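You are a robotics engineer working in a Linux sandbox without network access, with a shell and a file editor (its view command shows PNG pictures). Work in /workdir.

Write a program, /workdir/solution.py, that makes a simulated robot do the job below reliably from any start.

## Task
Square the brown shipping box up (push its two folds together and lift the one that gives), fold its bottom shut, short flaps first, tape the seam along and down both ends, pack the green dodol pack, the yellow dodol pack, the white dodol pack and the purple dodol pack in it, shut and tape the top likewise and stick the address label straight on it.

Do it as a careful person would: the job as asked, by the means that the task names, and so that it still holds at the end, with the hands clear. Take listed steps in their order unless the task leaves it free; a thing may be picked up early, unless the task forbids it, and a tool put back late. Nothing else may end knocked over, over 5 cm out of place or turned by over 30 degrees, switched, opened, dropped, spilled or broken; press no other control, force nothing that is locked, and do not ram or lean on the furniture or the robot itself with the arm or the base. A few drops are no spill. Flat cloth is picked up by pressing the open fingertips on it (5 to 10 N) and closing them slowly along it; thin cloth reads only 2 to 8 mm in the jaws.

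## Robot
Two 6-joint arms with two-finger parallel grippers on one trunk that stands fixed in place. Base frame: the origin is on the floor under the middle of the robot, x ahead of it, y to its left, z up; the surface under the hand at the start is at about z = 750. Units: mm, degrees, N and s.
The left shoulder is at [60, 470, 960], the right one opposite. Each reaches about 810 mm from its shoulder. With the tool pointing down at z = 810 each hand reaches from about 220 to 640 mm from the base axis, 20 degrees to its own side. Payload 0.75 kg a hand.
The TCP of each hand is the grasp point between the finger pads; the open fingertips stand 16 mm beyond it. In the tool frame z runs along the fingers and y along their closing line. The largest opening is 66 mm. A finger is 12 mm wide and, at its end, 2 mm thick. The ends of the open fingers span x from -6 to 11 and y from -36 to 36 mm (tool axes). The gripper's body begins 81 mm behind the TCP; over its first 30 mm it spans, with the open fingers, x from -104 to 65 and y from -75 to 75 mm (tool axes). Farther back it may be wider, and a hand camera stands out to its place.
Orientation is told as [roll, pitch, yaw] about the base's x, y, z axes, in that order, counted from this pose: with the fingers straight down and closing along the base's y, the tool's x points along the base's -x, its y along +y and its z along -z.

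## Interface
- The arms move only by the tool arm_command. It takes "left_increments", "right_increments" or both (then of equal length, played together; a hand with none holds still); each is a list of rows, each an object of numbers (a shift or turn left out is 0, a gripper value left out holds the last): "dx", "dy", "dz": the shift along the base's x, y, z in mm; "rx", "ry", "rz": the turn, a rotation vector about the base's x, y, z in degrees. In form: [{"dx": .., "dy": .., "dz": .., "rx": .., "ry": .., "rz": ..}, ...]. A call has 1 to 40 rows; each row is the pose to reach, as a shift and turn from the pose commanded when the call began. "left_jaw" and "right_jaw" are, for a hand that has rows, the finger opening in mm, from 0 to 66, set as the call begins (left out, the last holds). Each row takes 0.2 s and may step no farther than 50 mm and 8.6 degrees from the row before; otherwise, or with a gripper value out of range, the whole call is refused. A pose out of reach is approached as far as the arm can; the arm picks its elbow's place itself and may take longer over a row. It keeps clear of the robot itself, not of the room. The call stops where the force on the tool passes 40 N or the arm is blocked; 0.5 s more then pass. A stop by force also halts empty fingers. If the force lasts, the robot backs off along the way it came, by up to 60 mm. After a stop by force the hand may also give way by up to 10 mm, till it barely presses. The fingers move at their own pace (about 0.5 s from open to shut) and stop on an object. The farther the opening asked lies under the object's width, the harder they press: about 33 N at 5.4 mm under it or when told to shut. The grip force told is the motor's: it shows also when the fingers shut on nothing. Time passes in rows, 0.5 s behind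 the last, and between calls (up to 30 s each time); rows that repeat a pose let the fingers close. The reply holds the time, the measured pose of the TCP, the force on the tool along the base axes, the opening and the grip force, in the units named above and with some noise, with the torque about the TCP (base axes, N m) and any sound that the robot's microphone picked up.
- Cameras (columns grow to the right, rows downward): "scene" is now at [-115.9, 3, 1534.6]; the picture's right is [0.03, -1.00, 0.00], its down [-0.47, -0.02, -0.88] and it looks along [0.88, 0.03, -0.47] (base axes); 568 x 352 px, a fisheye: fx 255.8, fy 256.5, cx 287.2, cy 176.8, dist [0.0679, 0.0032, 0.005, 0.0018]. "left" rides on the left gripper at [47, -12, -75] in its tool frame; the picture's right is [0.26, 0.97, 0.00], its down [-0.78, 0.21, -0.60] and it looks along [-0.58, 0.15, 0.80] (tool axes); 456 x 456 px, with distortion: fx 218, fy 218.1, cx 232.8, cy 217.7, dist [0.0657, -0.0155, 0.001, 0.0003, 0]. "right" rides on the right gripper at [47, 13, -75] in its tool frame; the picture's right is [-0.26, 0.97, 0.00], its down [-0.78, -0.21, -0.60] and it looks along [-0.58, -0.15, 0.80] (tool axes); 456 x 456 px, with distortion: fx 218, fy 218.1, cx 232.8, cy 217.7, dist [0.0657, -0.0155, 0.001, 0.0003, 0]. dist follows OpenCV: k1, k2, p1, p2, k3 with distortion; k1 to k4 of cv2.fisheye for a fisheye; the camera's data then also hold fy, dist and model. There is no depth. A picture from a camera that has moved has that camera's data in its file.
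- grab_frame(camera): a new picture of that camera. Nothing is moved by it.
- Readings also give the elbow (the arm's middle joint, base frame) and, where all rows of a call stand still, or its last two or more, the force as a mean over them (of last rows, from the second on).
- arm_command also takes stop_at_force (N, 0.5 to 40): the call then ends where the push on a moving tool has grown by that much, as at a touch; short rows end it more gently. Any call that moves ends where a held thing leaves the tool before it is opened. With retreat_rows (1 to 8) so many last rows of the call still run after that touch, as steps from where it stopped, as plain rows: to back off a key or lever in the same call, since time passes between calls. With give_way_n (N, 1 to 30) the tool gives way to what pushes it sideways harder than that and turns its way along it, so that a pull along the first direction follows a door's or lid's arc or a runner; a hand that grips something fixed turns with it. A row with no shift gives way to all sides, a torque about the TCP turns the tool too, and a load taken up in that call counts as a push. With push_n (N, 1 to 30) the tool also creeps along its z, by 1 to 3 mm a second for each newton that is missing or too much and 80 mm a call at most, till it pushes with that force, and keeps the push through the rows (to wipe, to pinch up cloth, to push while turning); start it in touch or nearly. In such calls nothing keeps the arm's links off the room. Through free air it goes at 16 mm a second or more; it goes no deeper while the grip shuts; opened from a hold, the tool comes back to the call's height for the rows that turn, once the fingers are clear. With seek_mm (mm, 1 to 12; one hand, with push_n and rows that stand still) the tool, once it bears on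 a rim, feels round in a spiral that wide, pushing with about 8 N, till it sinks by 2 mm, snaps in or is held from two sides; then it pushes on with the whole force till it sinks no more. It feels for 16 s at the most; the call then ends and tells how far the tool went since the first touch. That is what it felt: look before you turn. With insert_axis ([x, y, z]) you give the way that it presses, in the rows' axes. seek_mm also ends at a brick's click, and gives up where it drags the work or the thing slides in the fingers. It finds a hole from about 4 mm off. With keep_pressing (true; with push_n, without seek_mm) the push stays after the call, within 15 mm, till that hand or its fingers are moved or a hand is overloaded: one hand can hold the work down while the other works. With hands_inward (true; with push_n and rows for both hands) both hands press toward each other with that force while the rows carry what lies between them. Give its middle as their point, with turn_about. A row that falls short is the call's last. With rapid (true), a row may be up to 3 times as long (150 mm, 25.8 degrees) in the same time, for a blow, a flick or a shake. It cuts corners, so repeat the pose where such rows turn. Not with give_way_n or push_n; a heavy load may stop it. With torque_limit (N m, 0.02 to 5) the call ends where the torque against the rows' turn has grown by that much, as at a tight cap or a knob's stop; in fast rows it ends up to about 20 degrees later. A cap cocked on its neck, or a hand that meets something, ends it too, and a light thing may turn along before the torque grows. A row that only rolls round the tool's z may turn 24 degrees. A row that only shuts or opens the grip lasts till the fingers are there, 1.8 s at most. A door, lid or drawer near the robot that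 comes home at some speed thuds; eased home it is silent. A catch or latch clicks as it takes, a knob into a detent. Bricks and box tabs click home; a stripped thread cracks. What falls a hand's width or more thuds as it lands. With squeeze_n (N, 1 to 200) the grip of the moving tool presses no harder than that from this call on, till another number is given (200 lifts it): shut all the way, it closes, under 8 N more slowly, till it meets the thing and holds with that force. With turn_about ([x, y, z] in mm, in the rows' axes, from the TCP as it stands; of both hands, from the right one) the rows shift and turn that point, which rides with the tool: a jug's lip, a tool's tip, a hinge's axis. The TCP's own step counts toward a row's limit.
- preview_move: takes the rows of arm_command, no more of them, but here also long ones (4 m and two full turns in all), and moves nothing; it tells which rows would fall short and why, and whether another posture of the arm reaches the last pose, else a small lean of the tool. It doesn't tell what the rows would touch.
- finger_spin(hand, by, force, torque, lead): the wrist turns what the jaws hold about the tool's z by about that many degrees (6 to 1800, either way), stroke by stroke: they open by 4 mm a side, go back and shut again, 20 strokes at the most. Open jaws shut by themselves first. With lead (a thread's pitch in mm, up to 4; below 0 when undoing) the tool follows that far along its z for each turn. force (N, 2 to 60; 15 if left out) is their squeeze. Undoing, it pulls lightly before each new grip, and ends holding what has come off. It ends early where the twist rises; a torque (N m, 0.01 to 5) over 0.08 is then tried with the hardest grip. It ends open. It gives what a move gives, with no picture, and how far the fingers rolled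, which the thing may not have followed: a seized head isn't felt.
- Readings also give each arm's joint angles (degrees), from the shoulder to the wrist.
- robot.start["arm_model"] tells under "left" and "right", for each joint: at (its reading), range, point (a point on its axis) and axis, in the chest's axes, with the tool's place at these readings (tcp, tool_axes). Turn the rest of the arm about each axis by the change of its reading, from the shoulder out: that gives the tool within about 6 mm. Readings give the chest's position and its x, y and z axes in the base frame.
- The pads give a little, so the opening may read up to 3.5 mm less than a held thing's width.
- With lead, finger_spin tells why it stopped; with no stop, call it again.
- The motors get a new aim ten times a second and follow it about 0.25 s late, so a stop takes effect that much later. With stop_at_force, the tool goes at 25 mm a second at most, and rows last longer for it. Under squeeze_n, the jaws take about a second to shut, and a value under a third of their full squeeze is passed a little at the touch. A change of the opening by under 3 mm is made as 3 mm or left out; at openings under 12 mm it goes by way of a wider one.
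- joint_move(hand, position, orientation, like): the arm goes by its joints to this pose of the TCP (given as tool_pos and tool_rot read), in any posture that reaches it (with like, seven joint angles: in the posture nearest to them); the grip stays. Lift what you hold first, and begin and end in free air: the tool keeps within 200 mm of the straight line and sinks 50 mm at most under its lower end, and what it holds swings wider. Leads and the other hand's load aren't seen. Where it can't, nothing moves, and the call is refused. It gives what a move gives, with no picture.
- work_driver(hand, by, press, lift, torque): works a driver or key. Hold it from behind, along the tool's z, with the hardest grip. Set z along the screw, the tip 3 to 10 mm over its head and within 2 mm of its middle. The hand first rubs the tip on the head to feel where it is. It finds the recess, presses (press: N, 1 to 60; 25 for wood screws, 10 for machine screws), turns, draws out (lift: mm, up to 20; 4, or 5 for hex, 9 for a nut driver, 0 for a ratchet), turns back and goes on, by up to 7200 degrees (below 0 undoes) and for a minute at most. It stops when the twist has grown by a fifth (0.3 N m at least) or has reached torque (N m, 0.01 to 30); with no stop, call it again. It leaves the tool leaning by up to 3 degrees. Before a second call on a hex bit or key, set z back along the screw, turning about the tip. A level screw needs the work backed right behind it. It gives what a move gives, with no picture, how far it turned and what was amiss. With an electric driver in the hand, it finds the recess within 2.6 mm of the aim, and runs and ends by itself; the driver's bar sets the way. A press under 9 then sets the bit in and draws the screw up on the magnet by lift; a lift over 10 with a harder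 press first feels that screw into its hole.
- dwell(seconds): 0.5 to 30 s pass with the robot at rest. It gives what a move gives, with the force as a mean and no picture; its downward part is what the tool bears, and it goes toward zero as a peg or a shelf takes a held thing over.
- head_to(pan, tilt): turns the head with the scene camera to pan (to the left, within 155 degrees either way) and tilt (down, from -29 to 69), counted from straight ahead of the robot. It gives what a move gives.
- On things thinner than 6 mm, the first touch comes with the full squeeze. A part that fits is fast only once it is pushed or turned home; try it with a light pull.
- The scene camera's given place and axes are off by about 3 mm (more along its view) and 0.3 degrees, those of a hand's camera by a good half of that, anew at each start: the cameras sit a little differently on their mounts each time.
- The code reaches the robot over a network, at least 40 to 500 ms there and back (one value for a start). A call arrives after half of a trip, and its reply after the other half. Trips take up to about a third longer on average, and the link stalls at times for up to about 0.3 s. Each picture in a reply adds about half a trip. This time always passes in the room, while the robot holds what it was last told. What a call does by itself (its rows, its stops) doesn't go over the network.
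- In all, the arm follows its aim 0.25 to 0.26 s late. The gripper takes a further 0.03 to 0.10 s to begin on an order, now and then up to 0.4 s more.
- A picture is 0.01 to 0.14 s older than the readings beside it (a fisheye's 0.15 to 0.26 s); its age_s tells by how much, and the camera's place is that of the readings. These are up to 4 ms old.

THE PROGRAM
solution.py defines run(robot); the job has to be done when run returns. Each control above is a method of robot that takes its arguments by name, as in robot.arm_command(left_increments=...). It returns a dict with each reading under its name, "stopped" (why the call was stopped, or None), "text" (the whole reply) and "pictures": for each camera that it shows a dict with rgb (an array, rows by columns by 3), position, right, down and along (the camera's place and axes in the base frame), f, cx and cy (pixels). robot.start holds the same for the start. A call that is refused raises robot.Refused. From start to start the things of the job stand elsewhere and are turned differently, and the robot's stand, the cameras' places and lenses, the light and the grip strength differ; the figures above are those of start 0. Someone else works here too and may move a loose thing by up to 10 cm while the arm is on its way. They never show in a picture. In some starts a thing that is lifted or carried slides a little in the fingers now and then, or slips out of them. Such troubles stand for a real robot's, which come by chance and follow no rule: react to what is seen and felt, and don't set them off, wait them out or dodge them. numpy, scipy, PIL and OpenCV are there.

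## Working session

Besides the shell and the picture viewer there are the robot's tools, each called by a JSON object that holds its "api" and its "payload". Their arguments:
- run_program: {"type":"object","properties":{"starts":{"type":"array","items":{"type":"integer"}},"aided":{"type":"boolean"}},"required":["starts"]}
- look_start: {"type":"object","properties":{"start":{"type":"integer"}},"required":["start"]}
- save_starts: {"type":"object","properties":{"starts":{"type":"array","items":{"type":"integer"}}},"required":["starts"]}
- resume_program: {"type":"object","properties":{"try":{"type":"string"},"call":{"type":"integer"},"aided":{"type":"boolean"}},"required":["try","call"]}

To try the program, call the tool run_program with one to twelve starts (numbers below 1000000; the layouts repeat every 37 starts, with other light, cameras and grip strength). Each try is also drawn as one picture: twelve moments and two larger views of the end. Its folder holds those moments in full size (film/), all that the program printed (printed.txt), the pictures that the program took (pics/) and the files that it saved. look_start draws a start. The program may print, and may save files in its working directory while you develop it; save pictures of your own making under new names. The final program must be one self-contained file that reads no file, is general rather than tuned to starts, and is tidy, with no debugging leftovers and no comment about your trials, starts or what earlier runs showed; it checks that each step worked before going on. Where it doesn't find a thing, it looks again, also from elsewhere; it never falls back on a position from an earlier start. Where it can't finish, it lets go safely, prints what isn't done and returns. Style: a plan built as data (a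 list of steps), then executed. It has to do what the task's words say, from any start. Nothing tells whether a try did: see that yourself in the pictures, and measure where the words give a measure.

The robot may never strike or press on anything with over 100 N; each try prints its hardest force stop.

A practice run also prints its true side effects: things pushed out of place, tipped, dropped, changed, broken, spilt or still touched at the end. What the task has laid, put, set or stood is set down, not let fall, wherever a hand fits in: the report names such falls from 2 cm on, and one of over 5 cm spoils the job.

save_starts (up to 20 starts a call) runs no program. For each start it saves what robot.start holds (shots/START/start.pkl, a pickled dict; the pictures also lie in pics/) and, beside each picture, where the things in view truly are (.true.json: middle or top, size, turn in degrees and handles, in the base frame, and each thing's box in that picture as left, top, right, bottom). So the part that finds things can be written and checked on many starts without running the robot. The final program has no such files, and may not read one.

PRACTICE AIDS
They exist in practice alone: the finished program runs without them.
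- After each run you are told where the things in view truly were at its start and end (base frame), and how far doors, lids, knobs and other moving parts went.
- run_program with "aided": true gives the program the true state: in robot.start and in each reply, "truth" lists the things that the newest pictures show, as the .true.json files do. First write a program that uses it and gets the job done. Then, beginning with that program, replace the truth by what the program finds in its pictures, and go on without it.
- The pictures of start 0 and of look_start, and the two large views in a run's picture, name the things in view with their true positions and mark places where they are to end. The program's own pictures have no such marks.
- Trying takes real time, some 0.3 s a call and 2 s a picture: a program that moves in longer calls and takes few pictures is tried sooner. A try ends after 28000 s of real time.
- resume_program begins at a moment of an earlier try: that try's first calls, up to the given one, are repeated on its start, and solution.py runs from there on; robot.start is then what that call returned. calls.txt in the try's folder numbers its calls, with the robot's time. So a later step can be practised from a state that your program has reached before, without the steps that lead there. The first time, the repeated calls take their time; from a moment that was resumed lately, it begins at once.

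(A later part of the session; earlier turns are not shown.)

```bash
cd /workdir; cat prog/60_paths.py
```

```text
# ---------------------------------------------------------------- the hands' paths
# Where there is a choice, a list of paths is given.

def sliding(place, goal, spots, force, rise=0.0, leans=((0, 0), (20, -90), (20, 90), (30, -40), (30, 40))):
    """Two fingertips press on a thing at one of these spots and draw it over the bench.

    Till it is pressed, the thing may stand higher by `rise`.
    """
    paths = []
    for spot, (tilt, bearing), side in itertools.product(spots, leans, (1, -1)):
        start = touching(tool_axes(lean(bearing, tilt), side * lean(bearing + 90, 90)), apply(place, spot), TIP)
        way = [blend(place, goal, t) @ inv(place) @ start for t in (0.1, 0.4, 0.7, 1)]
        push = 2 * unit(way[-1][:3, 3] - start[:3, 3] + 1e-6) - force * UP
        paths.append(dict(come=[raised(start, 45 + rise), raised(start, 6)], press=[(start, push * UP)],
                          draw=[(T, push) for T in way], leave=[way[-1], raised(way[-1], 45 + rise)]))
    return paths


def steering(place, goal, hand, rise):
    """To turn the flat box, each hand presses on its own end of it."""
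    s = SIDE[hand]
    return sliding(place, goal, [(-s * x, y, 11) for x, y in ((140, 0), (140, -70), (100, -30))], 9, rise,
                   [(tilt, -s * bearing) for tilt, bearing in ((0, 90), (20, 90), (33, 60))])


def folds(angle, tip):
    """The left and the right fold of the lying box that is opened by `angle` and has its left fold tipped up."""
    half = (LENGTH * cos(tip) + WIDTH * cos(angle - tip)) / 2
    return vec(-half, 0, BOARD + LENGTH * sin(tip)), vec(half, 0, BOARD + WIDTH * sin(angle - tip))


def loosening(box, hand, opening, higher=0.0):
    """A fingertip pushes on each fold of the flat box, and the right fold, which gives, is lifted.

    Only a push at the height of the creases has leverage; `opening` sets that height for the finger off the bench.
    """
    s = SIDE[hand]

    def path(turn, side):
        def at(angle, force=0.0, off=0.0, down=0.0, lift=0.0):
            left, right = folds(angle, 0)
            inward = s * unit(right - left)
            fold = (left if s > 0 else right) - X * (left[0] + (LENGTH + WIDTH) / 2)
            if angle < 3 or s > 0:
                fold[2] = (opening + 4) * sin(32) + (s < 0)
            R = tool_axes(lean(90 - 90 * s + turn, 32), -side * lean(90 - 90 * s + turn, 90))
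            T = touching(R, fold - s * off * X + (lift + higher) * UP, TIP - side * (opening / 2 + 2) * Y)
            return box.place @ T, box.place[:3, :3] @ (force * inward - (down + 2 * (force > 0)) * (s > 0) * UP)

        lift = [at(angle, np.interp(angle, (10, 35), (9, 4))) for angle in (6, 12, 20, 30, 40, 48)]
        return dict(come=[at(2, off=14, lift=50), at(2, off=14, lift=12)],
                    push=[at(2, off=12, lift=3), at(2, off=3, lift=3), at(2, off=1.5, down=1), at(2, 9, down=1)],
                    lift=lift, lower=lift[::-1],
                    off=[at(2, 4), at(2), at(2, off=20, lift=3), at(2, off=20, lift=50)],
                    leave=[at(40, 2), at(30), at(24, off=12), at(24, off=25, lift=50)])

    return [path(turn, side) for turn in (0, -15, 15) for side in (1, -1)]


def squaring(box, shift, hand):
    """The hands push the two folds together and lift them, well past square, as the creases spring back.

    Meanwhile the box goes to the left by `shift`.
    """
    def path(turn, flatter, camera_in):
        def at(angle, tip, squeeze, share=1.0, lift=0.0):
            left, right = folds(angle, tip)
            slack = (unit(right - left) if squeeze >= 0 else X) * (min(angle / 23, 3) - squeeze)
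            if hand == "left":
                tilt = np.interp(angle, (0, 70, 112, 140), (30, 45, 45, 38 + flatter))
                T = touching(tool_axes(lean(turn, tilt), -lean(turn, 90)), left + UP - slack, (3, -3, 12))
            else:
                tilt = np.interp(angle, (0, 70, 112, 140), (12, -3, -3, 20)) + flatter + 6 * (not camera_in)
                T = touching(tool_axes(lean(180, tilt), Y if camera_in else -Y), right + 2.5 * UP + slack,
                             (14.5 if camera_in else -9, 0, 5))
            return box.place @ shifted(T, (-share * shift, 0, lift))

        start = box.square
        overbend = [at(angle, angle - 86, 8) for angle in np.linspace(112, 138, 5)]
        return dict(come=[at(start, 0, -12, 0, 60), at(start, 0, -12, 0, 15)],
                    grip=[at(start, 0, -12, 0), at(start, 0, 8, 0)],
                    lift=[at(start + t * (112 - start), 26 * t, 8, t) for t in np.linspace(0, 1, 13)[1:]],
                    overbend=overbend, ease=overbend[-2::-1] + [at(104, 13, 4), at(98, 3, 0)],
                    leave=[at(98, 2, -20, lift=20 * (hand == "right")), at(98, 2, -25, lift=60)])

    if hand == "left":
        return [path(turn, flatter, True) for turn in (0, -15, 15) for flatter in (0, 12)]
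    return [path(0, flatter, camera_in) for camera_in in (True, False) for flatter in (0, 12)]


def standing_up(box, goal):
    """The upper bottom flap of the lying box is pinched, and the box swung up to stand on its top flaps."""
    half = HALF_HEIGHT[0] + FLAP
    hinge = pose(None, (WIDTH / 2 * cos(box.square), -HALF_HEIGHT[0], WIDTH / 2 * sin(box.square) + BOARD / 2))

    def carried(pitch, share, lift):
        height = half * sin(pitch) + (WIDTH / 2 + BOARD) * cos(pitch) + lift
        return raised(blend(box.place, goal, share), height) @ pose(rot(X, -pitch)) @ hinge

    paths = []
    for bend, slant, side in itertools.product((0, 10), (24, 10, 35), (1, -1)):
        hold = pose(tool_axes(lean(90 + slant, 90), side * UP), (0, 22 - FLAP, 0))
        grasp = raised(box.place, box.frame[2, 3]) @ hinge @ pose(rot(X, -bend)) @ hold
        end = carried(90, 1, 0) @ hold
        paths.append(dict(come=[pitched(grasp, apply(grasp, TIP) - 55 * box.place[:3, 1], 10)], grasp=[grasp],
                          lift=[raised(grasp, 30)],
                          carry=[carried(90 * t, t, 30) @ hold for t in np.linspace(0, 1, 8)[1:]], put=[end],
                          leave=[raised(end, 55)]))
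    return paths


def dragging(box, goal):
    """A lying box that stands too wide open to be pressed on is pinched by the same flap, and drawn over the bench."""
    move = goal @ inv(box.place)
    return [dict(come=path["come"], grasp=[T], lift=[raised(T, 4)], carry=[raised(move @ T, 4)], put=[move @ T],
                 leave=[move @ path["come"][0]]) for path in standing_up(box, goal) for T in path["grasp"]]


def on_flap(wall, angle, radius, sideways=0.0):
    """In the lid's frame: a point on the outside of an upper flap, and the direction that pushes the flap shut."""
    out = OUTWARD[wall]
    hinge = out * (WIDTH, LENGTH)[wall % 2] / 2 + UP * (HALF_HEIGHT[wall] - HALF_HEIGHT[0] - BOARD)
    face = out * cos(angle) + UP * sin(angle)
    return hinge + radius * (UP * cos(angle) - out * sin(angle)) + BOARD * face + sideways * (X, Y)[wall % 2], -face


def turning(box, goal):
    """A long flap of the standing box is pinched, and the box lifted a little and set down anew."""
    paths = []
    for wall, slant, side, half_turn in itertools.product((RIGHT, LEFT), (0, 20, -20), (1, -1), (0, 180)):
        point, inward = on_flap(wall, box.flaps[wall], FLAP - 16)
        down = cross(X, inward) * np.sign(cross(inward, X)[2])
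        grasp = box.lid @ pose(tool_axes(down * cos(slant) + X * sin(slant), side * inward), point + inward * BOARD / 2)
        hold, end = inv(box.place) @ grasp, goal @ pose(rot(UP, half_turn))
        if abs(wrap(yaw_of(end) - yaw_of(box.place))) < 120:
            paths.append(dict(come=[raised(grasp, 60)], grasp=[grasp], lift=[raised(grasp, 20)],
                              carry=[raised(blend(box.place, end, t) @ hold, 20) for t in (0.25, 0.5, 0.75, 1)],
                              put=[end @ hold], leave=[raised(end @ hold, 55)]))
    return paths


def folding(box, wall, angle, radius, tilt, force=0.0, off=0.0, sideways=0.0, camera_out=True, turn=0.0):
    """Fingertips side by side push on a flap, leaning toward the box's middle by `tilt`."""
    point, inward = on_flap(wall, angle, radius, sideways)
    out = OUTWARD[wall]
    R = rot(UP, turn) @ tool_axes(-out * sin(tilt) - UP * cos(tilt), cross(out, UP) * (1 if camera_out else -1))
    off += np.abs(inward @ R) @ (7.5, WIDE_OPEN / 2, 0)
    return box.lid @ touching(R, point - inward * off, TIP), box.lid[:3, :3] @ inward * force


OVERBENDING_OPENING = 50.0


def overbending(box, hand):
    """A short flap of the empty box is bent far in, so that it stays level afterwards.

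    The hand fits between the long flaps best when it leans aside, and pushes with its lower fingertip.
    """
    wall = NEAR if hand == "left" else FAR

    def at(angle, force=0.0, off=0.0):
        tilt = np.interp(angle, (0, 70, 90, 130, 152), (50, 30, 25, 15, 10 if hand == "left" else 4))
        R = rot(X, 27) @ tool_axes(lean(0, SIDE[hand] * tilt), Y)
        point, inward = on_flap(wall, angle, 55, 15)
        T = touching(R, point - inward * (off + 7.5 * abs(R[:, 0] @ inward)), TIP - Y * OVERBENDING_OPENING / 2)
        return box.lid @ T, box.lid[:3, :3] @ inward * force

    start = min(box.flaps[wall], 0) - 5
    return [dict(come=[raised(at(start, off=25)[0], 50), at(start, off=25)],
                 fold=[at(a, a / 32) for a in np.linspace(start, 155, 12)],
                 leave=[at(130, off=3), at(110, off=6), at(85, off=10), raised(at(85, off=10)[0], 110)])]


def pressing(box, hand, point, tilt, turn=0.0, roll=0.0, finger=0, force=0.0, camera_out=True):
    """Open fingertips press on the lid; `finger` is 1 to place the far one at the point, 0 for their middle."""
    s, side = SIDE[hand], 1 if camera_out else -1
    R = rot(UP, turn) @ rot(Y, roll) @ tool_axes(lean(-90 * s, tilt), side * s * X)
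    return box.lid @ touching(R, point, TIP + side * vec(7.5, 34 * s * finger, 0)), -force * UP


def straddling(box, tilt=35, turn=62, roll=0, force=0.0, height=0.0):
    """The left hand with its far fingertip on the left flap; turned by 62 degrees it has one on each flap."""
    return pressing(box, "left", (-11, 31, height), tilt, turn, roll, 1, force)


def holding_seam(box):
    """The left hand holds both long flaps down, makes way for the gun, and then steadies the box behind it."""
    def behind(height, force=0.0):
        return pressing(box, "left", (45, 8, height), 50, 25, force=force)

    return dict(over=[straddling(box, height=50), straddling(box, height=10)],
                hold=[straddling(box, force=26 if box.stance == "upright" else 17)],
                leave=[straddling(box), straddling(box, height=15), pressing(box, "left", (10, 90, 40), 50, 30)],
                steady=[behind(25), behind(0), behind(0, 20)], free=[behind(0), behind(30), behind(70)])


def shutting_long(box, hand):
    """A long flap is pushed shut. While the right hand holds its flap, the left one swings a finger over the seam."""
    wall = LEFT if hand == "left" else RIGHT
    start, packed = min(box.flaps[wall], 0), box.stance == "upright"
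    first_spot = {"left": 0, "right": -25}[hand] if packed else -45

    def path(first_tilt, last_tilt, holding_tilt, camera_out, turn):
        def at(angle, off=0.0):
            return folding(box, wall, angle, np.interp(angle, (35, 80), (66 if packed else 50, 55)),
                           np.interp(angle, (0, 90), (first_tilt, last_tilt)), max(angle, 0) * (off == 0) / 8.5,
                           off, np.interp(angle, (50, 90), (first_spot, -45)), camera_out, turn)

        legs = dict(come=[raised(at(start, 25)[0], 60), at(start, 25)], fold=[at(a) for a in np.linspace(start, 90, 9)])
        if hand == "left":
            return dict(legs, press=[(at(90)[0], -24 * UP)],
                        swing=[straddling(box, *turned, 7) for turned in ((45, 0, 8), (40, 30, 10), (35, 60, 10))],
                        hold=holding_seam(box)["hold"])
        hold = pressing(box, hand, (-45, -38 if holding_tilt > 50 else -48, 0), holding_tilt, turn, force=12,
                        camera_out=camera_out)
        return dict(legs, hold=[hold], leave=[hold[0], backed(raised(hold[0], 6), 10), backed(raised(hold[0], 30), 70)])

    leans = [(60, 45, 55, True), (45, 45, 48, True)] + [(42, 38, 40, False)] * (hand == "right")
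    return [path(*option, turn) for turn in ((0, 8, 15) if hand == "right" else (0,)) for option in leans]


def shutting_short(box, hand):
    """The short flaps of the packed box: the right hand folds the far one, then holds both under its fingertips."""
    def near_path(last_tilt):
        def near(angle, force=0.0, off=0.0):
            return folding(box, NEAR, angle, 55, np.interp(angle, (50, 100), (48, last_tilt)), force, off, 25, False)

        start = min(box.flaps[NEAR], 0)
        return dict(come=[raised(near(start, off=25)[0], 60), near(start, off=25)],
                    fold=[near(a, a / 15) for a in np.linspace(start, 100, 8)],
                    leave=[near(90, off=10), near(60, off=30), raised(near(0, off=25)[0], 60)])

    def far_path(turn):
        def far(angle, radius=58, force=0.0, off=0.0):
            point, inward = on_flap(FAR, angle, radius, -50 + 33 * sin(turn))
            return (box.lid @ touching(tool_axes(-UP, lean(turn, 90)), point - inward * off, TIP + 33 * Y),
                    box.lid[:3, :3] @ inward * force)

        start = min(box.flaps[FAR], 0)
        return dict(come=[raised(far(start, off=17)[0], 60), far(start, off=17)],
                    fold=[far(a, force=a / 13) for a in np.linspace(start, 90, 8)], span=[far(90, 77, 10, -2.5)],
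                    press=[far(90, 77, 20, -11)], leave=[far(90, 77, off=7), far(90, 77, off=105)])

    return [near_path(tilt) for tilt in (48, 42)] if hand == "left" else [far_path(turn) for turn in (0, 8, 15)]


def flaring(box, hand):
    """The long flaps are bent outward from within, to make room for the hand."""
    s = SIDE[hand]

    def path(turn):
        def at(across, height):
            R = rot(UP, turn) @ tool_axes(lean(-90 * s, 20), -s * X)
            return box.lid @ touching(R, (-45, s * (across - 20 * abs(sin(turn))), height), (0, 0, 16))

        return dict(come=[at(55, 115)], enter=[at(50, 95), at(50, 53)], bend=[at(80, 43), at(103, 29)],
                    leave=[at(70, 67), at(80, 120)])

    return [path(turn) for turn in (0, 10, -10, 20, -20)]


def at_corner(frame, hand, end, pitch, off=0.0, force=0.0, side=1):
    """Open fingers round the box's corner on the hand's own side, at the far (1) or the near (-1) end."""
    corner, bearing = vec(end * (LENGTH / 2 + BOARD), SIDE[hand] * (WIDTH / 2 + BOARD), 0), atan(-SIDE[hand], -end)
    inward = lean(bearing, 90)
    R = tool_axes(lean(bearing, 90 - pitch), side * cross(inward, UP))
    depth = WIDE_OPEN / 2 - off - 7.5 * abs(sin(pitch))
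    return frame @ touching(R, corner + inward * depth, TIP), frame[:3, :3] @ unit(corner) * -force


def realigning(box, goal, hand):
    """Two opposite corners of the standing box are clasped, and it is slid to a place."""
    def path(pitch, side):
        def at(place, off=0.0, force=0.0, lift=0.0):
            return at_corner(raised(place @ box.frame, 8 + lift), hand, -SIDE[hand], pitch, off, force, side)

        return dict(come=[at(box.place, 45, lift=60), at(box.place, 45), at(box.place, 12)],
                    clasp=[at(box.place), at(box.place, force=8)],
                    slide=[at(blend(box.place, goal, t), force=8) for t in (0.25, 0.5, 0.75, 1)],
                    leave=[at(goal), at(goal, 45), at(goal, 45, lift=60)])

    return [path(pitch, side) for side in (1, -1) for pitch in (42, 60, 33, 70)]


def flipping(box, landing, hand):
    """Two opposite corners are clasped, and the box is rolled over about that diagonal."""
    def at(frame, pitch, off=0.0, force=0.0):
        return at_corner(frame, hand, -SIDE[hand], pitch, off, force)

    def aloft(roll, height, yaw=-50):
        return level(392, -50, height, yaw) @ pose(rot(vec(LENGTH / 2 + BOARD, -WIDTH / 2 - BOARD, 0), roll))

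    start = raised(box.middle, -17)
    end = raised(Box("upright", landing).middle, 18) @ pose(rot(X, 180))
    return [dict(come=[at(raised(start, 70), pitch, 55), at(start, pitch, 55), at(start, pitch, 12)],
                 clasp=[at(start, pitch), at(start, pitch, force=9)], lift=[at(raised(start, 48), pitch, force=9)],
                 rise=[at(aloft(0, 960, -47), pitch, force=9), at(aloft(0, 1010), 0, force=9)],
                 roll=[at(aloft(roll, 1010), 0, force=9) for roll in range(15, 181, 15)],
                 lower=[at(raised(blend(aloft(180, end[2, 3]), end, 0.5), 100), -40, force=9),
                        at(raised(end, 20), -45, force=9)],
                 put=[at(raised(end, 4), -45, force=8), at(raised(end, -1), -45, force=3)],
                 leave=[at(end, -45), at(end, -45, 50), at(raised(end, 120), -45, 60)]) for pitch in (45, 55, 30)]


# The gun's handle is gripped with the hand leaning toward the roll, so that the handle's end bears on the hand.
GUN_GRASP = pose(tool_axes(lean(0, 40), -Y), (-45, -18, 25))
GUN_SETTLED = small_move(vec(1, -7.5, 0.5, -1, 0, 6)) @ inv(GUN_GRASP)
# A push on the roller pries the fingers apart: their opening with no load, and the roller's way for each mm more.
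GUN_HANDLE, ROLLER_PER_PRYING = 20.7, 6.3


def taking_gun(place):
    grasps = [place @ slid(GUN_GRASP, (0, 0, askew)) for askew in (0, 5, -5, 10, -10)]
    return [dict(come=[raised(T, 75)], grasp=[T], lift=[raised(T, 25), raised(T, 75)]) for T in grasps]


def putting_gun(place, in_hand):
    return [dict(come=[raised(T, 75)], lower=[raised(T, 25)], put=[raised(T, -3)], leave=[raised(T, 75)])
            for grasp in (inv(in_hand), GUN_GRASP) for turn in (0, 5, -5, 10, -10)
            for T in [slid(place, (0, 0, turn)) @ grasp]]


def toppling(gun):
    """Shut fingers push the top of the roll over, so that a gun that stands on its edge lies flat again."""
    out, top = gun.axes[ROLL][:, 2], gun.middles[ROLL] + 32 * UP

    def path(R):
        def at(across, lift=0.0):
            return touching(R, top + across * out + lift * UP, TIP)

        return dict(come=[at(52, 60), at(52)], push=[at(-35)], leave=[at(-35, 70)])

    return [path(tool_axes(tilted, side * out)) for side in (1, -1)
            for tilted in (-UP, -UP + 0.4 * cross(out, UP), -UP - 0.4 * cross(out, UP))]


def swivelling(place, goal):
    """The gun is gripped by its handle, and turned and slid on the bench part of the way to a place."""
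    share = 60 / max(60, gap(place, goal)[1])

    def path(tilt, side):
        way = [blend(place, goal, t) @ pose(tool_axes(lean(0, tilt), side * Y), GUN_GRASP[:3, 3])
               for t in np.linspace(0, share, 5)]
        return dict(come=[raised(way[0], 75)], grasp=way[:1], slide=way[1:], leave=[raised(way[-1], 75)])

    return [path(tilt, side) for tilt in (0, -20, 20, -40) for side in (1, -1)]


def taping(box, gun):
    """The roller goes up the far wall, along the seam and down the near wall; `gun` is its pose in the hand.

    It rounds each edge without pushing, or the soft arm would hook it there.
    """
    def at(x, z, tilt, push=(0, 0), y=0):
        R = rot(Y, -tilt) @ np.column_stack([-UP, X, -Y])
        # A push toward the robot also deflects the arm to the left.
        y += 1.7 * min(push[0], 0)
        return box.lid @ touching(R, (x, y, z), ROLLER) @ inv(gun), box.lid[:3, :3] @ vec(push[0], 0, push[1])

    radius = 10.0
    wall = LENGTH / 2 + BOARD + radius
    return dict(come=[at(150, 40, 0, y=-130), at(150, -20, 0), at(145, -30, 0), at(wall + 6, -30, 0)],
                touch=[at(wall, -30, 0), at(wall, -30, 0, (-5.5, 0)), at(wall, -33, 0, (-5.5, 0))],
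                start=[at(wall, z, 0, (-5.5, 0)) for z in range(-36, -58, -3)],
                up=[at(wall, -14, 0, (-5.5, 0)), at(wall, -10, 0, (-2, 0)), at(wall + 2, -6, 0), at(wall + 2, 8, 0),
                    at(wall - 2, 20, 0), at(103, 20, 0)],
                begin=[at(103, radius, 0)] + [at(103, radius, 0, (0, -8))] * 2 + [at(35, radius, 10, (0, -8))],
                along=[at(-40, radius, 36, (0, -9), 3), at(-80, radius, 46, (0, -9), 3)],
                over=[at(-113, radius, 54, (0, -9)), at(-121, 7, 56, (0, -5)), at(-wall - 8, -2, 62),
                      at(-wall - 6, -8, 70), at(-wall, -8, 70)],
                down=[at(-wall, z, 70, (7, 0)) for z in range(-8, -57, -3)],
                cut=[at(-wall, -33, 55, (4, 0))] + [at(-wall - 2, -34, tilt, (5, 0)) for tilt in range(41, 25, -3)],
                off=[at(-wall - 4, -34, 40), at(-150, -34, 40)],
                leave=[at(-160, 20, 20, y=-30), at(-160, 60, 20, y=-160)])


def bracing(hold, path):
    """A hand that presses on the box leans against the sideways pushes of another hand's path."""
    T, push = hold
    return {leg: [(T, push - 0.7 * pushing(place)[1] * (1, 1, 0)) for place in places] for leg, places in path.items()}


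def pack_grasp(tilt, ahead):
    """The tool in the frame of a pack that it grips across its width."""
    return pose(tool_axes(lean(0, tilt), Y), (ahead, 0, 30))


def taking_pack(place, grasp):
    return [dict(come=[backed(T, 70)], near=[backed(T, 34)], grasp=[T], lift=[raised(T, 12), backed(raised(T, 25), 40)])
            for half_turn in (0, 180) for T in [place @ pose(rot(UP, half_turn)) @ grasp]]


def putting_pack(place, grasp):
    return [dict(come=[backed(raised(T, 25), 40)], enter=[raised(T, 12)], put=[raised(T, -2)], leave=[backed(T, 70)])
            for half_turn in (0, 180) for T in [place @ pose(rot(UP, half_turn)) @ grasp]]


def tipping_pack(place, grasp):
    """A pack that is held on its side is set on a long edge, leaning so far that it settles flat."""
    edges = [pose(rot(X, -50 * s), (0, -s * PACK_SIZE[1] / 2, 3)) @ pose(None, (0, -s * PACK_SIZE[2] / 2, 0))
             for s in (1, -1)]
    return [path for turn in (0, 45, -45, 90) for edge in edges
            for path in putting_pack(slid(place, (0, 0, turn)), edge @ grasp)]


# Where the packs go in the box: along the seam, the layer, and how the hand leans and grips for that place.
SLOTS = dict(zip(PACK_COLOURS, ((58, 0, 25, -15), (-35, 0, 10, 15), (58, 1, 25, -15), (-35, 1, 10, 15))))


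def slot_place(box, name):
    return box.middle @ pose(None, (SLOTS[name][0], 0, SLOTS[name][1] * PACK_SIZE[2] - HALF_HEIGHT[1] + 1.5))


def packing(box, name, grasp):
    """A held pack is lowered into its place between the flaps."""
    end = slot_place(box, name) @ grasp
    over = box.lid @ pose(tool_axes(lean(0, 25), Y), (-35, 0, 130))
    way = [blend(over, end, 0.5)] if SLOTS[name][0] > 0 else [raised(end, box.lid[2, 3] + 60 - end[2, 3])]
    return [dict(come=[over], enter=way + [backed(end, 12)], put=[raised(end, -2)],
                 leave=[backed(end, 12)] + way + [over])]


LABEL_SPOT, LABEL_DABS = pose(None, (0, 36, 0)), (30, 12, -6, -22, -38, 40)
LABEL_DROOP = pose(None, (-33, 0, 0)) @ pose(rot(Y, 8)) @ pose(None, (33, 0, 0))


def label_grasp(slant, side):
    """The tool in the frame of the label that it pinches by its near end."""
    return touching(tool_axes(lean(slant, 90), side * UP), (-33, 0, 0), TIP)


def pitched(T, point, pitch):
    """A tool pose pointed down by `pitch` more, with its fingertips at `point`."""
    return touching(rot(cross(UP, T[:3, 2]), pitch) @ T[:3, :3], point, TIP)


def taking_label(feeder, grasp):
    """The label is pinched where it stands out from the feeder, and peeled off."""
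    T = feeder @ LABEL_ON_FEEDER @ grasp
    tip, ahead = apply(T, TIP), T[:3, 2]
    return dict(come=[pitched(T, tip - 52 * ahead + 18 * UP, 20)], grasp=[pitched(T, tip, 20)],
                peel=[pitched(T, tip + 25 * UP, 10), pitched(T, tip - 22 * ahead + 90 * UP, 10)])


def laying_label(box, grasp):
    """The label is laid on the lid, its far end first."""
    T = box.lid @ LABEL_SPOT @ grasp
    tip, ahead = apply(T, TIP), T[:3, 2]

    def at(forward, height, pitch=27):
        return pitched(T, tip + forward * ahead + height * UP, pitch)

    return dict(come=[at(15, 95, 30), at(15, 60, 30)], lay=[at(15, 44, 30), at(7, 28, 28), at(2, 14), at(0, 5)],
                ease=[at(0, 9)], leave=[at(-22, 9)], away=[at(-65, 45)])


def dabbing(label, spots):
    """Two fingertips press the label down at these places along it."""
    def path(R):
        def at(x, height, force=0.0):
            return label @ touching(R, (x, 0, height), TIP), -force * UP

        return dict(come=[at(spots[0], 60)], press=[at(spots[0], 10), at(spots[0], 0), at(spots[0], 0, 8)],
                    dab=[place for x in spots for place in (at(x, 10), at(x, 0), at(x, 0, 8), at(x, 0, 8), at(x, 10))],
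                    leave=[at(spots[-1], 60)])

    return [path(tool_axes(lean(bearing, tilt), side * lean(bearing + 90, 90)))
            for tilt, bearing in ((0, 0), (20, 90), (20, -90), (35, 90), (35, -90)) for side in (1, -1)]
```

```bash
cd /workdir; cat prog/00_head.py prog/30_arms.py; cat dry.py; cat dev.py
```

```text
"""Squares a flat shipping box up, shuts and tapes its bottom, packs it, shuts and tapes its top and labels it."""

import contextlib
import functools
import itertools
import math
import re

import cv2
import numpy as np
from scipy.spatial.transform import Rotation


class Failed(Exception):
    """A step did not work."""


# ---------------------------------------------------------------- moving soft arms accurately

SAG = vec(1.0, 0.19, 0.10, 0.7, 0.4, 1.5)
FRICTION = vec(0.19, 0.62, 0.25, 0.24, 0.33, 0.30)
FRICTION_PER_LOAD = vec(0, 0.07, 0.11, 0, 0, 0)
ROW_KEYS = ("dx", "dy", "dz", "rx", "ry", "rz")
REST, WORKING = vec(-10, -15, 85, 0, 95, 0), vec(35, 20, 85, 0, 75, 35)
NO_LOAD = (0.0, np.zeros(3))
WIDE_OPEN = 66.0


class Arm(Chain):
    """One arm: its calibration, what it holds, what it was last told and the joint angles it truly has."""

    def __init__(self, hand, reply):
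        super().__init__(hand)
        self.nominal, self.offsets, self.mount = Chain(hand), np.zeros(6), np.eye(4)
        self.push, self.heading, self.bias = np.zeros(3), np.zeros(6), np.zeros((2, 6))
        self.read(reply)
        self.hold(None)
        self.told, self.aim_q = self.read_T, self.q

    def read(self, reply):
        R = Rotation.from_euler("xyz", reply[self.hand + "_tool_rot"], degrees=True).as_matrix()
        self.read_T = pose(R @ TOOL_DOWN, reply[self.hand + "_tool_pos"])
        self.read_q = self.solve_reading(self.read_T, np.delete(np.array(reply[self.hand + "_joint angles"], float), 2))
        self.opening = reply[self.hand + "_gripper_width"]
        self.pinches = self.opening > 0.5 and reply[self.hand + "_finger_force"] > 4

    def solve_reading(self, T, joints):
        q = self.nominal.nearest(T, joints)
        return q if q is not None and np.abs(q - joints).max() < 1.5 else joints

    def adjust(self, offsets, shift, mount):
        """Sets the calibration. The readings are about right in the middle of the work space, but for `shift`."""
        self.aim_q = self.aim_q + offsets - self.offsets
        self.offsets, self.mount = offsets, mount
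        drift = self.nominal.tool(WORKING + offsets)[:3, 3] - self.nominal.tool(WORKING)[:3, 3]
        self.shoulder = self.nominal.shoulder - drift + shift

    @property
    def q(self):
        return self.read_q + self.offsets

    @property
    def T(self):
        return self.tool(self.q)

    @property
    def aim(self):
        return self.tool(self.aim_q)

    def solids(self, q=None):
        T, elbow, wrist = self.forward(self.q if q is None else q)
        return hand_solids(self.opening).at(T) + link(elbow, wrist, 32) + link(self.shoulder, elbow, 36)

    def points(self):
        """Points of the hand and of what it holds, in the tool's frame."""
        return np.r_[hand_points(self.opening), self.held.points() if self.held else np.zeros((0, 3))]

    def hold(self, name, in_hand=None):
        """Notes what the hand holds, if anything, and its pose in the tool's frame."""
        self.holds, self.in_hand, self.width = name, in_hand, self.opening
        self.held, self.load, self.tip = None, NO_LOAD, TIP
        if name:
            self.held = SHAPES[name].at(in_hand)
            self.load = (MASSES.get(name, 0.0), self.held.middles[0])

    @property
    def has_hold(self):
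        return abs(self.opening - self.width) < 5

    def best_path(self, paths, points, obstacles, needed):
        """The path that keeps best clear of obstacles, limits and a straight wrist, and its first posture; or None."""
        found = []
        for rank, path in enumerate(paths):
            for course in self.courses(whole(path)):
                ease = min(15, *map(joint_margin, course)) + min(20, *(abs(q[4]) for q in course))
                found.append((ease - rank - np.abs(course[0] - self.aim_q).sum() / 50, path, course))
        best = (-math.inf, None)
        for ease, path, course in sorted(found, key=lambda option: -option[0]):
            if ease + 20 > best[0]:
                room = self.clearance(course, points, obstacles, needed)
                if room >= needed and ease + min(room, 20) > best[0]:
                    best = (ease + min(room, 20), (path, course[0]))
        return best[1]

    def order(self, q, push):
        """The pose to tell the robot so that the joints come to rest at q, sag and friction allowed for."""
        self.heading = np.clip(self.heading + 2.5 * (q - self.aim_q), -1, 1)
        self.aim_q, self.push = q, push
        torques = self.torques(q, self.load, push, self.tip)
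        told = q - self.offsets - SAG * torques + self.heading * (FRICTION + FRICTION_PER_LOAD * np.abs(torques))
        told += (self.bias[0] * (1 - self.heading) + self.bias[1] * (1 + self.heading)) / 2
        return self.nominal.tool(np.clip(told, JOINT_LOW - (0, 0, 3, 0, 0, 0) + 0.5, JOINT_HIGH - 0.5))

    def ways_out(self, q, obstacles, margin):
        """Straight moves from a posture into free air that come no nearer to anything; the shortest first."""
        T, points = self.tool(q), self.points()
        nearest = self.clearance([q], points, obstacles)
        found = [[]] if nearest >= margin else []
        home = unit((self.shoulder - T[:3, 3]) * (1, 1, 0))
        for back, up, homeward in ((0, 50, 0), (50, 0, 0), (0, 0, 60), (40, 60, 0), (0, 120, 0), (110, 0, 0),
                                   (0, 100, 70), (0, 200, 0), (0, 180, 140)):
            course = self.follow(along([T, shifted(backed(T, back), UP * up + home * homeward)], 15), q)
            if (course and self.clearance(course[-1:], points, obstacles) >= margin
                    and self.clearance(course, points, obstacles) >= min(nearest, margin) - 2):
                found.append(course)
        return found

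    def free_course(self, goal, obstacles, margin):
        """Joint angles that lead to a posture clear of the obstacles, or None."""
        start, points, rng = self.aim_q, self.points(), np.random.default_rng(0)
        outs, ins = self.ways_out(start, obstacles, margin), self.ways_out(goal, obstacles, margin)
        pairs = sorted(itertools.product(range(len(outs)), range(len(ins))), key=sum)
        tries = [(i, j, None) for i, j in pairs[:12]] + [(i, j, REST) for i, j in pairs[:6]]
        tries += [(i, j, None) for i, j in pairs[12:]]
        tries += [(*pairs[rng.integers(len(pairs))], (start + goal) / 2 + rng.normal((-10, -15, 0, 0, 0, 0), 25))
                  for _ in range(150 if pairs else 0)]
        for i, j, via in tries:
            if via is not None and joint_margin(via) < 3:
                continue
            stops = [([start] + outs[i])[-1]] + ([] if via is None else [via]) + [([goal] + ins[j])[-1]]
            middle = [q for a, b in zip(stops, stops[1:]) for q in joint_line(a, b)]
            if self.clearance(middle[1::2] + middle[::2], points, obstacles, margin - 1) >= margin - 1:
                return outs[i] + middle + ([goal] + ins[j])[-2::-1]
        return None


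def joint_line(a, b):
    """Closely spaced joint angles from one posture to another."""
    turn = np.abs(b - a)
    steps = max(turn @ vec(11, 10, 8, 3.5, 3.5, 1.5) / 45, turn[3:].sum() / 9, 1)
    return list(np.linspace(a, b, math.ceil(steps) + 1)[1:])


class Body:
    """Both arms, moved in true coordinates."""

    def __init__(self, robot):
        self.robot, self.reply = robot, robot.start
        self.arms = {hand: Arm(hand, robot.start) for hand in SIDE}
        self.sounds = []

    def __getitem__(self, hand):
        return self.arms[hand]

    def call(self, name, **arguments):
        try:
            self.reply = getattr(self.robot, name)(**arguments)
        except self.robot.Refused as refusal:
            raise Failed(f"the robot refused a move: {refusal}") from None
        for arm in self.arms.values():
            arm.read(self.reply)
        self.sounds += re.findall(r"\w+", " ".join(re.findall(r"heard:(.*)", self.reply["text"])))
        return self.reply["stopped"]

    def wait(self, seconds):
        for left in np.arange(seconds, 0, -30.0):
            self.call("dwell", seconds=min(left, 30))

    def send(self, told, jaws=None, **options):
        """Plays told poses. After a stop the arms take their place as their aim, and the move counts as failed."""
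        rows = spaced({h: self[h].told for h in told}, told, 48, 8.3)
        for k in range(0, len(next(iter(rows.values()))), 40):
            arguments = dict(options, **{h + "_jaw": float(opening) for h, opening in (jaws or {}).items()})
            for hand, places in rows.items():
                A, poses = self[hand].told, [T for T, _ in places[k:k + 40]]
                arguments[hand + "_increments"] = [
                    dict(zip(ROW_KEYS, map(float, np.r_[B[:3, 3] - A[:3, 3], rotvec(B[:3, :3] @ A[:3, :3].T)])))
                    for B in poses]
                self[hand].told = poses[-1]
            stopped = self.call("arm_command", **arguments)
            short = re.findall(r"the arm would meet [^;]*|out of reach", self.reply["text"])
            if stopped or short:
                for hand in rows:
                    self.swing(hand, self[hand].q)
                raise Failed(f"a move was stopped: {stopped or short[-1]}")

    def go(self, paths, jaws=None, step=36.0, turn=7.0, hold=0, **options):
        """Moves one or both hands along straight lines through the given places."""
        rows = spaced({h: (self[h].aim, self[h].push) for h in paths}, paths, step, turn)
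        rows = {h: places + places[-1:] * hold for h, places in rows.items()}
        solved = {h: self[h].follow([T for T, _ in places], self[h].aim_q, 1) for h, places in rows.items()}
        for hand, course in solved.items():
            if course is None:
                raise Failed(f"the {hand} hand cannot follow a path to {rows[hand][-1][0][:3, 3].round()}")
        self.send({h: [self[h].order(q, push) for q, (_, push) in zip(solved[h], rows[h])] for h in rows},
                  jaws, **options)

    def play(self, paths, *legs, **options):
        """Moves one or both hands along these legs of their paths."""
        self.go({hand: [place for leg in legs for place in path[leg]] for hand, path in paths.items()}, **options)

    def listening(self, paths, leg):
        """Moves along a leg place by place, and at each one yields the sounds heard on the way there."""
        for places in zip(*(path[leg] for path in paths.values())):
            before = len(self.sounds)
            self.go({hand: [place] for hand, place in zip(paths, places)}, step=4, turn=3)
            yield self.sounds[before:]

    def arrived(self, tolerance):
        """Whether both hands, in touch with something, got where they were sent."""
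        return all(gap(arm.T, arm.aim)[0] < tolerance for arm in self.arms.values())

    def grip(self, hand, opening, squeeze=200):
        self.send({hand: [self[hand].told] * 2}, {hand: opening}, squeeze_n=squeeze)
        return self[hand].opening

    def swing(self, hand, q):
        """Goes by the joints; this also makes the told pose known exactly."""
        arm = self[hand]
        arm.aim_q = arm.q
        arm.told = arm.order(q, np.zeros(3))
        angles = Rotation.from_matrix(arm.told[:3, :3] @ TOOL_DOWN).as_euler("xyz", degrees=True)
        return self.call("joint_move", hand=hand, position=arm.told[:3, 3].tolist(), orientation=angles.tolist(),
                         like=np.insert(q, 2, 0).tolist())

    def travel(self, hand, goal, obstacles):
        """Takes a hand through free air to a posture."""
        arm, other = self[hand], self[OTHER[hand]]
        obstacles = obstacles + other.solids().grown(8) + (other.held.at(other.T) if other.held else NOTHING)
        for margin in (25, 12):
            course = arm.free_course(goal, obstacles, margin)
            if course:
                break
        else:
            raise Failed(f"no free way for the {hand} hand to {arm.tool(goal)[:3, 3].round()}")
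        # Rows cannot lead through a straight wrist, so that part goes by the joints, a few steps at a time.
        straight = [min(abs(a[4]), abs(b[4])) < 9 or a[4] * b[4] < 0 for a, b in zip([arm.aim_q] + course, course)]
        for by_joints, part in itertools.groupby(zip(straight, course), key=lambda pair: pair[0]):
            part = [q for _, q in part]
            if not by_joints:
                self.send({hand: [arm.order(q, np.zeros(3)) for q in part]})
            elif any(self.swing(hand, q) for q in part[::-4][::-1]):
                self.swing(hand, arm.q)
                raise Failed(f"the {hand} hand was stopped on its way")
        self.settle(hand)

    def settle(self, *hands):
        """After a move in free air: learns from what error remains, for the moves to come."""
        for hand in hands:
            arm = self[hand]
            for _ in range(2):
                if gap(arm.T, arm.aim)[0] > 6:
                    self.wait(0.8)
            if gap(arm.T, arm.aim)[0] > 14 or np.abs(arm.aim_q - arm.q).max() > 25:
                self.swing(hand, arm.q)
                raise Failed(f"the {hand} hand did not get to its place")
            arm.bias += 0.5 * np.clip(arm.aim_q - arm.q, -0.5, 0.5) * [arm.heading < -0.8, arm.heading > 0.8]


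#!/usr/bin/env python3
# dry.py STARTS...: runs the plan on a purely kinematic robot; things are where the program takes them to be
import sys; sys.path.insert(0,'/workdir')
import warnings; warnings.simplefilter("ignore")
import dev
from dev import *
exec(compile(open('/workdir/prog/90_run.py').read(),'90_run.py','exec'),vars(dev))
class Fake:
    class Refused(Exception): pass
    def __init__(s,n):
        r=pickle.load(open('/workdir/shots/%d/start.pkl'%n,'rb'))
        s.state=dict(r,stopped=None,text=''); s.start=dict(s.state); s.calls=0
        A={h:Arm(h,r) for h in SIDE}; s.C={h:Chain(h) for h in SIDE}
        s.T={h:A[h].read_T for h in SIDE}; s.q={h:A[h].read_q for h in SIDE}; s.world=None
    def out(s,dt):
        s.state['time_s']+=dt; s.calls+=1
        for h in SIDE:
            q=s.world[h].aim_q; T=s.C[h].tool(q)
            s.state[h+'_tool_pos']=list(T[:3,3]); s.state[h+'_tool_rot']=list(Rotation.from_matrix(T[:3,:3]@TOOL_DOWN).as_euler('xyz',degrees=True)); s.state[h+'_joint angles']=list(np.insert(q,2,0))
        return dict(s.state)
    def arm_command(s,**a):
        for h in SIDE:
            if h+'_jaw' in a:
                f=sys._getframe(5).f_code.co_name
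                s.state[h+'_gripper_width']=a[h+'_jaw'] or {'take_pack':47.4,'take_gun':21.7,'carry_box':3}.get(f,0)
        return s.out(0.7+0.2*max(len(a.get(h+'_increments',[])) for h in SIDE))
    def joint_move(s,**a): return s.out(2)
    def head_to(s,**a): return s.out(1)
    def dwell(s,seconds): return s.out(seconds)
class Blind(World):
    def look(s,c): return None
    def find(s,name,*v): return s.places[name]
    def find_box(s,*v,like=()):
        if like: s.box=like[0]
        return s.box
    def find_in_hand(s,*a): pass
    def follow_box(s): pass
    def call(s,name,**a):
        r=super().call(name,**a)
        if sys._getframe(3).f_code.co_name=='listening': s.sounds+=['rip']
        return r
    def in_place(s,*a): return True
dev.tape_shows=lambda *a: True; dev.share_of=lambda *a: 1.0; dev.fit_edges=lambda v,m,g,*a: (g,np.array([[50,50]]))
def table(n):
    L=layout(n); t=things(n)
    f=L['feeder'][:3,3]; ys=[L[c][1,3] for c in PACK_COLOURS]
    return TABLES.get(n%37,(230 if L['flat'][0,3]<465 else 278, max(ys)+50))
TABLES=json.load(open('/workdir/tables.json')) if os.path.exists('/workdir/tables.json') else {}
TABLES={int(k):v for k,v in TABLES.items()}
def world_for(n,seed=None):
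    L=layout(n); near,left=table(n)[:2]
    if 'gun' not in L: g=table(n)[2:]; L['gun']=level(g[0],g[1],750,g[2])
    f=Fake(n%37); w=Blind(f); f.world=w
    for h in SIDE: w.swing(h,REST)
    w.box=Box('lying',L.pop('flat'),2.0); w.places=L; w.near_edge=near
    x,y=BENCH_MAP[...,0],BENCH_MAP[...,1]; g=L['gun']
    bare=np.uint8((x>near)&(y<left)&(y>g[1,3]-(70))&(x<near+440))
    w.bare=cv2.distanceTransform(bare,cv2.DIST_L2,5)*MAP_PITCH
    w.walls=STAND+block("wall",(near+BENCH_DEPTH,-1500,700),(1200,900,1100))
    return w
if __name__=='__main__':
    log=[]
    def wrapf(name,fmt):
        g=getattr(dev,name)
        def h(*a,**k): log.append(fmt(*a,**k)); return g(*a,**k)
        setattr(dev,name,h)
    P=lambda T:'%.0f,%.0f,%.0f'%(T[0,3],T[1,3],yaw_of(T))
    wrapf('put_pack',lambda w,h,p:'%s:%s'%(h[0],w[h].holds[0]))
    pl=dev.plan_labelling
    def pl2(w,b,s):
        r=pl(w,b,s)
        if r and not s: log.append('label %s %.0f %+.0f'%(r[0],atan(r[1][1,2],r[1][0,2]),r[1][2,1]))
        return r
    dev.plan_labelling=pl2
    wrapf('slide_pack',lambda w,n,g:'slide %s %s>%s'%(n,P(w.places[n]),P(g)))
    wrapf('slide_box',lambda w,g,p:'%s %s>%s'%(''.join(h[0] for h in p).upper(),P(w.box.place),P(g)))
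    args=sys.argv[1:]; upto=None
    if args[0].startswith('-'): upto=int(args.pop(0)[1:])
    for n in (range(37) if args==['all'] else map(int,args)):
        w=world_for(n); log.clear(); t=time.time()
        for i,(name,*acts) in list(enumerate(dev.PLAN))[1:upto]:
            try: [a(w) for a in acts if a is not dev.calibrate]
            except Failed as e: log.append('FAILED %s: %s'%(name,e)); break
            if i==1: log.append('st %.0f,%.0f'%tuple(w.station[:2,3]))
            if i==3: log.append('sq '+P(w.box.place))
        print(n,*log,'t%.0f cpu%.0f'%(w.reply['time_s'],time.time()-t),flush=True)
import pickle, json, os, sys, glob, time
for _f in sorted(glob.glob('/workdir/prog/[0-8]*.py')): exec(compile(open(_f).read(), _f, 'exec'))
np.set_printoptions(precision=1, suppress=True, linewidth=200)
def things(s):
    d={}
    for f in glob.glob(f'/workdir/shots/{s%37}/pics/*.true.json'):
        for x in json.load(open(f))['things']: d[x['name'].replace("brown shipping box","box")]=x
    return d
def load_png(f):
    j=json.load(open(f[:-4]+'.json')); j['rgb']=cv2.imread(f)[:,:,::-1].copy(); return View(j)
FLAT=np.column_stack([X,UP,-Y])
def flat_from_truth(t):
    """level pose of the middle of the flat box; x points from fold A to fold C"""
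    yaw=t['box inside']['yaw']; R=rot(UP,yaw); P=[]
    S=box_solids(2,OPEN,OPEN)
    for w,n in enumerate(('front','right','back','left')):
        for i,k in ((w,'box %s wall'%n if w else 'box'),(4+w,'box %s bottom flap'%n),(8+w,'box %s top flap'%n)):
            if k in t: m=S.middles[i]; P.append(np.array(t[k]['centre'])-R@vec(-m[0],m[2],0))
    return level(*np.mean(P,0)[:2],750,yaw)
GUNS={0:(547,-539,17),2:(459,-599,10),6:(530,-559,-2),9:(546,-585,18),19:(512,-501,-8),28:(488,-488,12),32:(459,-448,10),36:(519,-615,11),26:(459,-498,10)}
def layout(s):
    t=things(s); out={'flat':flat_from_truth(t)}
    for c in PACK_COLOURS:
        x=t.get(c+' dodol pack')
        if x: out[c]=level(*x['centre'][:2],750,x['yaw'])
    x=t.get('address label')
    if x: out['feeder']=level(*x['centre'][:2],825,x['yaw']+90)@inv(LABEL_ON_FEEDER)
    if s%37 in GUNS: g=GUNS[s%37]; out['gun']=level(g[0],g[1],750,g[2])
    return out
def rest_view(s): return load_png(sorted(glob.glob(f'/workdir/runs/058_start{s}/pics/*scene.png'))[-1])
RESTS=(0,2,6,9,14,16,19,20,23,28,32,36)
def ids(v,S):
    h,w=v.rgb.shape[:2]; px=np.stack(np.meshgrid(np.arange(w),np.arange(h)),-1).reshape(-1,2)
    c=v.project(S.points(60)); keep=((px>c.min(0)-3)&(px<c.max(0)+3)).all(1)
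    out=np.full(len(px),-1)
    if keep.any():
        d=S.hits(v.T[:3,3],v.rays(px[keep])); out[keep]=np.where(np.isfinite(d.min(1)),d.argmin(1),-1)
    return out.reshape(h,w)
def draw(v,S,others=NOTHING,s=3,im=None,col=(0,255,0)):
    if im is None: im=cv2.resize(np.clip(v.rgb/v.gains,0,255).astype(np.uint8)[:,:,::-1],None,fx=s,fy=s,interpolation=cv2.INTER_CUBIC)
    for p in outline(v,S,others)[2]: cv2.circle(im,tuple(np.round((p+0.5)*s-0.5).astype(int).tolist()),1 if s>2 else 0,col,-1)
    return im
FLATBOX=box_solids(2,OPEN,OPEN).at(pose(np.column_stack([-X,UP,Y]),(0,0,0)))
FLATBOX=FLATBOX.at(pose(None,(0,0,6.3)))
def tile(ims,cols,f='/workdir/v/a.png'):
    H=max(i.shape[0] for i in ims);W=max(i.shape[1] for i in ims)
    ims=[cv2.copyMakeBorder(i,0,H-i.shape[0],0,W-i.shape[1],0) for i in ims]
    while len(ims)%cols: ims.append(np.zeros_like(ims[0]))
    cv2.imwrite(f,np.vstack([np.hstack(ims[i:i+cols]) for i in range(0,len(ims),cols)]))
def pack_solids(c): return SHAPES.get(c,SHAPES['white'])
exec(compile(open('/workdir/prog/95_debug.py').read(),'95_debug.py','exec'))
def records(run):
    out=[]
    with open(f'/workdir/runs/{run}/record.pkl','rb') as f:
        while True:
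            try: out.append(pickle.load(f))
            except EOFError: break
    return out
def decoded(r): return dict(r,pictures={c:dict(p,rgb=cv2.imdecode(p['rgb'],1)) for c,p in r.get('pictures',{}).items()})
class Replay:
    class Refused(Exception): pass
    def __init__(s,run,at=0): s.log=records(run); s.i=at+1; s.start=decoded(s.log[at][2])
    def __getattr__(s,name):
        def call(**a):
            n,_,r=s.log[s.i]; s.i+=1
            assert n==name,(s.i,n,name)
            if 'refused' in r: raise s.Refused(r['refused'])
            return decoded(r)
        return call
OFFLINE=True
def seen(run,state=None):
    """a world and all the views of a record, each with the truth known by then"""
    log=records(run); R=Replay(run); TRUTH.clear(); w=World(Recorder(R)); views=[]
    if state is not None: load_state(w,f'/workdir/runs/{run}/state%02d.pkl'%state)
    for i,(n,a,r) in enumerate(log[1:],1):
        R.i=i
        if 'refused' in r: continue
        if n=='grab_frame': v=w.look(a['camera']); v.call=i; v.truth=dict(TRUTH); v.opening={h:w[h].opening for h in SIDE}; v.tools={h:w[h].T for h in SIDE}; views.append(v)
        else: w.call(n)
    return w,views
def why(hand,paths,k=None):
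    c=Chain(hand)
    for p in (paths if isinstance(paths,list) else [paths])[:k]:
        print(len(c.courses(whole(p))),*['%s%s'%(n,[x.round().astype(int).tolist() for x in c.postures(pushing(leg[-1])[0])[:1]]) for n,leg in p.items()])
def hands_gap(TL,TR,ol=66,orr=66): return min(hand_solids(ol).at(TL).distance(apply(TR,hand_points(orr))).min(),hand_solids(orr).at(TR).distance(apply(TL,hand_points(ol))).min())
def top(w,*clouds,s=0.6):
    im=np.full((int(620*s),int(1300*s),3),255,np.uint8); P=lambda p:(int((520-p[1])*s),int((800-p[0])*s))
    for p in BENCH_MAP[::2,::2].reshape(-1,3)[w.bare[::2,::2].ravel()>0]: im[P(p)[1],P(p)[0]]=(255,200,150)
    for c,col in zip(clouds,((0,0,255),(0,160,0))):
        for p in c[c[:,2]<800]: cv2.circle(im,P(p),0,col,-1)
    for n,T in w.places.items():
        cv2.polylines(im,[cv2.convexHull(np.array([P(p) for p in w.shapes[n].at(T).points()]))],True,(0,0,0),1); cv2.putText(im,n[0],P(T[:3,3]),0,0.4,(0,0,0))
    cv2.polylines(im,[cv2.convexHull(np.array([P(p) for p in w.box.solids().points()]))],True,(0,100,180),2)
    cv2.rectangle(im,(0,0),im.shape[1::-1],(0,0,0)); return im
def trace(run,a,b=None,hands='lr'):
    log=records(run)
    for i in range(a,min(b or 9999,len(log))):
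        n,g,r=log[i]
        if n=='grab_frame': print(i,'pic',g['camera']); continue
        if 'refused' in r: print(i,n,'REFUSED',r['refused'][:200]); continue
        s=' | '.join('%s %s F%s j%.1f'%(h[0],np.round(r[h+'_tool_pos']).astype(int),np.round(r[h+'_wrist_force']).astype(int),r[h+'_gripper_width']) for h in SIDE if h[0] in hands)
        extra=[l for l in r['text'].split('\n') if 'heard' in l or 'reach' in l or 'stopped' in l]
        print(i,n[:5],'t%.0f'%r['time_s'],s,*extra)
def pics(run,*calls,cols=3,s=1.0,f='/workdir/v/a.png'):
    log=records(run); ims=[]
    for i in calls:
        n,g,r=log[i]; c=g['camera']; im=cv2.imdecode(r['pictures'][c]['rgb'],1)[:,:,::-1]
        if c!='scene': im=im[::-1,::-1]
        im=cv2.resize(np.ascontiguousarray(im),None,fx=s,fy=s,interpolation=cv2.INTER_CUBIC); cv2.putText(im,'%d %s'%(i,c),(4,16),0,0.55,(0,0,255),2); ims.append(im)
    tile(ims,cols,f)
def world_at(run,state,call,log=None):
    log=log or records(run); w=World(Recorder(Replay(run))); load_state(w,f'/workdir/runs/{run}/state%02d.pkl'%state)
    r=[x[2] for x in log[:call+1] if 'left_tool_pos' in x[2]][-1]
    for a in w.arms.values(): a.read(r)
    return w
def replay(run,state):
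    """a world that replays a record from a saved state on"""
    with open(f'/workdir/runs/{run}/state%02d.pkl'%state,'rb') as f: calls=Unpickler(f).load()[0]
    R=Replay(run); w=World(Recorder(R)); load_state(w,f'/workdir/runs/{run}/state%02d.pkl'%state); R.i=calls
    w.reply=[x[2] for x in R.log[:calls] if 'left_tool_pos' in x[2]][-1]; w.R=R
    return w
def jac(c,q):
    T=c.tool(q); J=[]
    for e in np.eye(6):
        U=c.tool(q+0.01*e); J.append(np.r_[(U[:3,3]-T[:3,3])/1000,np.radians(rotvec(U[:3,:3]@T[:3,:3].T))]/np.radians(0.01))
    return np.array(J).T

def view_at(w,i):
    log=w.R.log; w.R.i=i; r=[x[2] for x in log[:i] if 'left_tool_pos' in x[2]][-1]
    for a in w.arms.values(): a.read(r)
    return w.look(log[i][1]['camera'])
```

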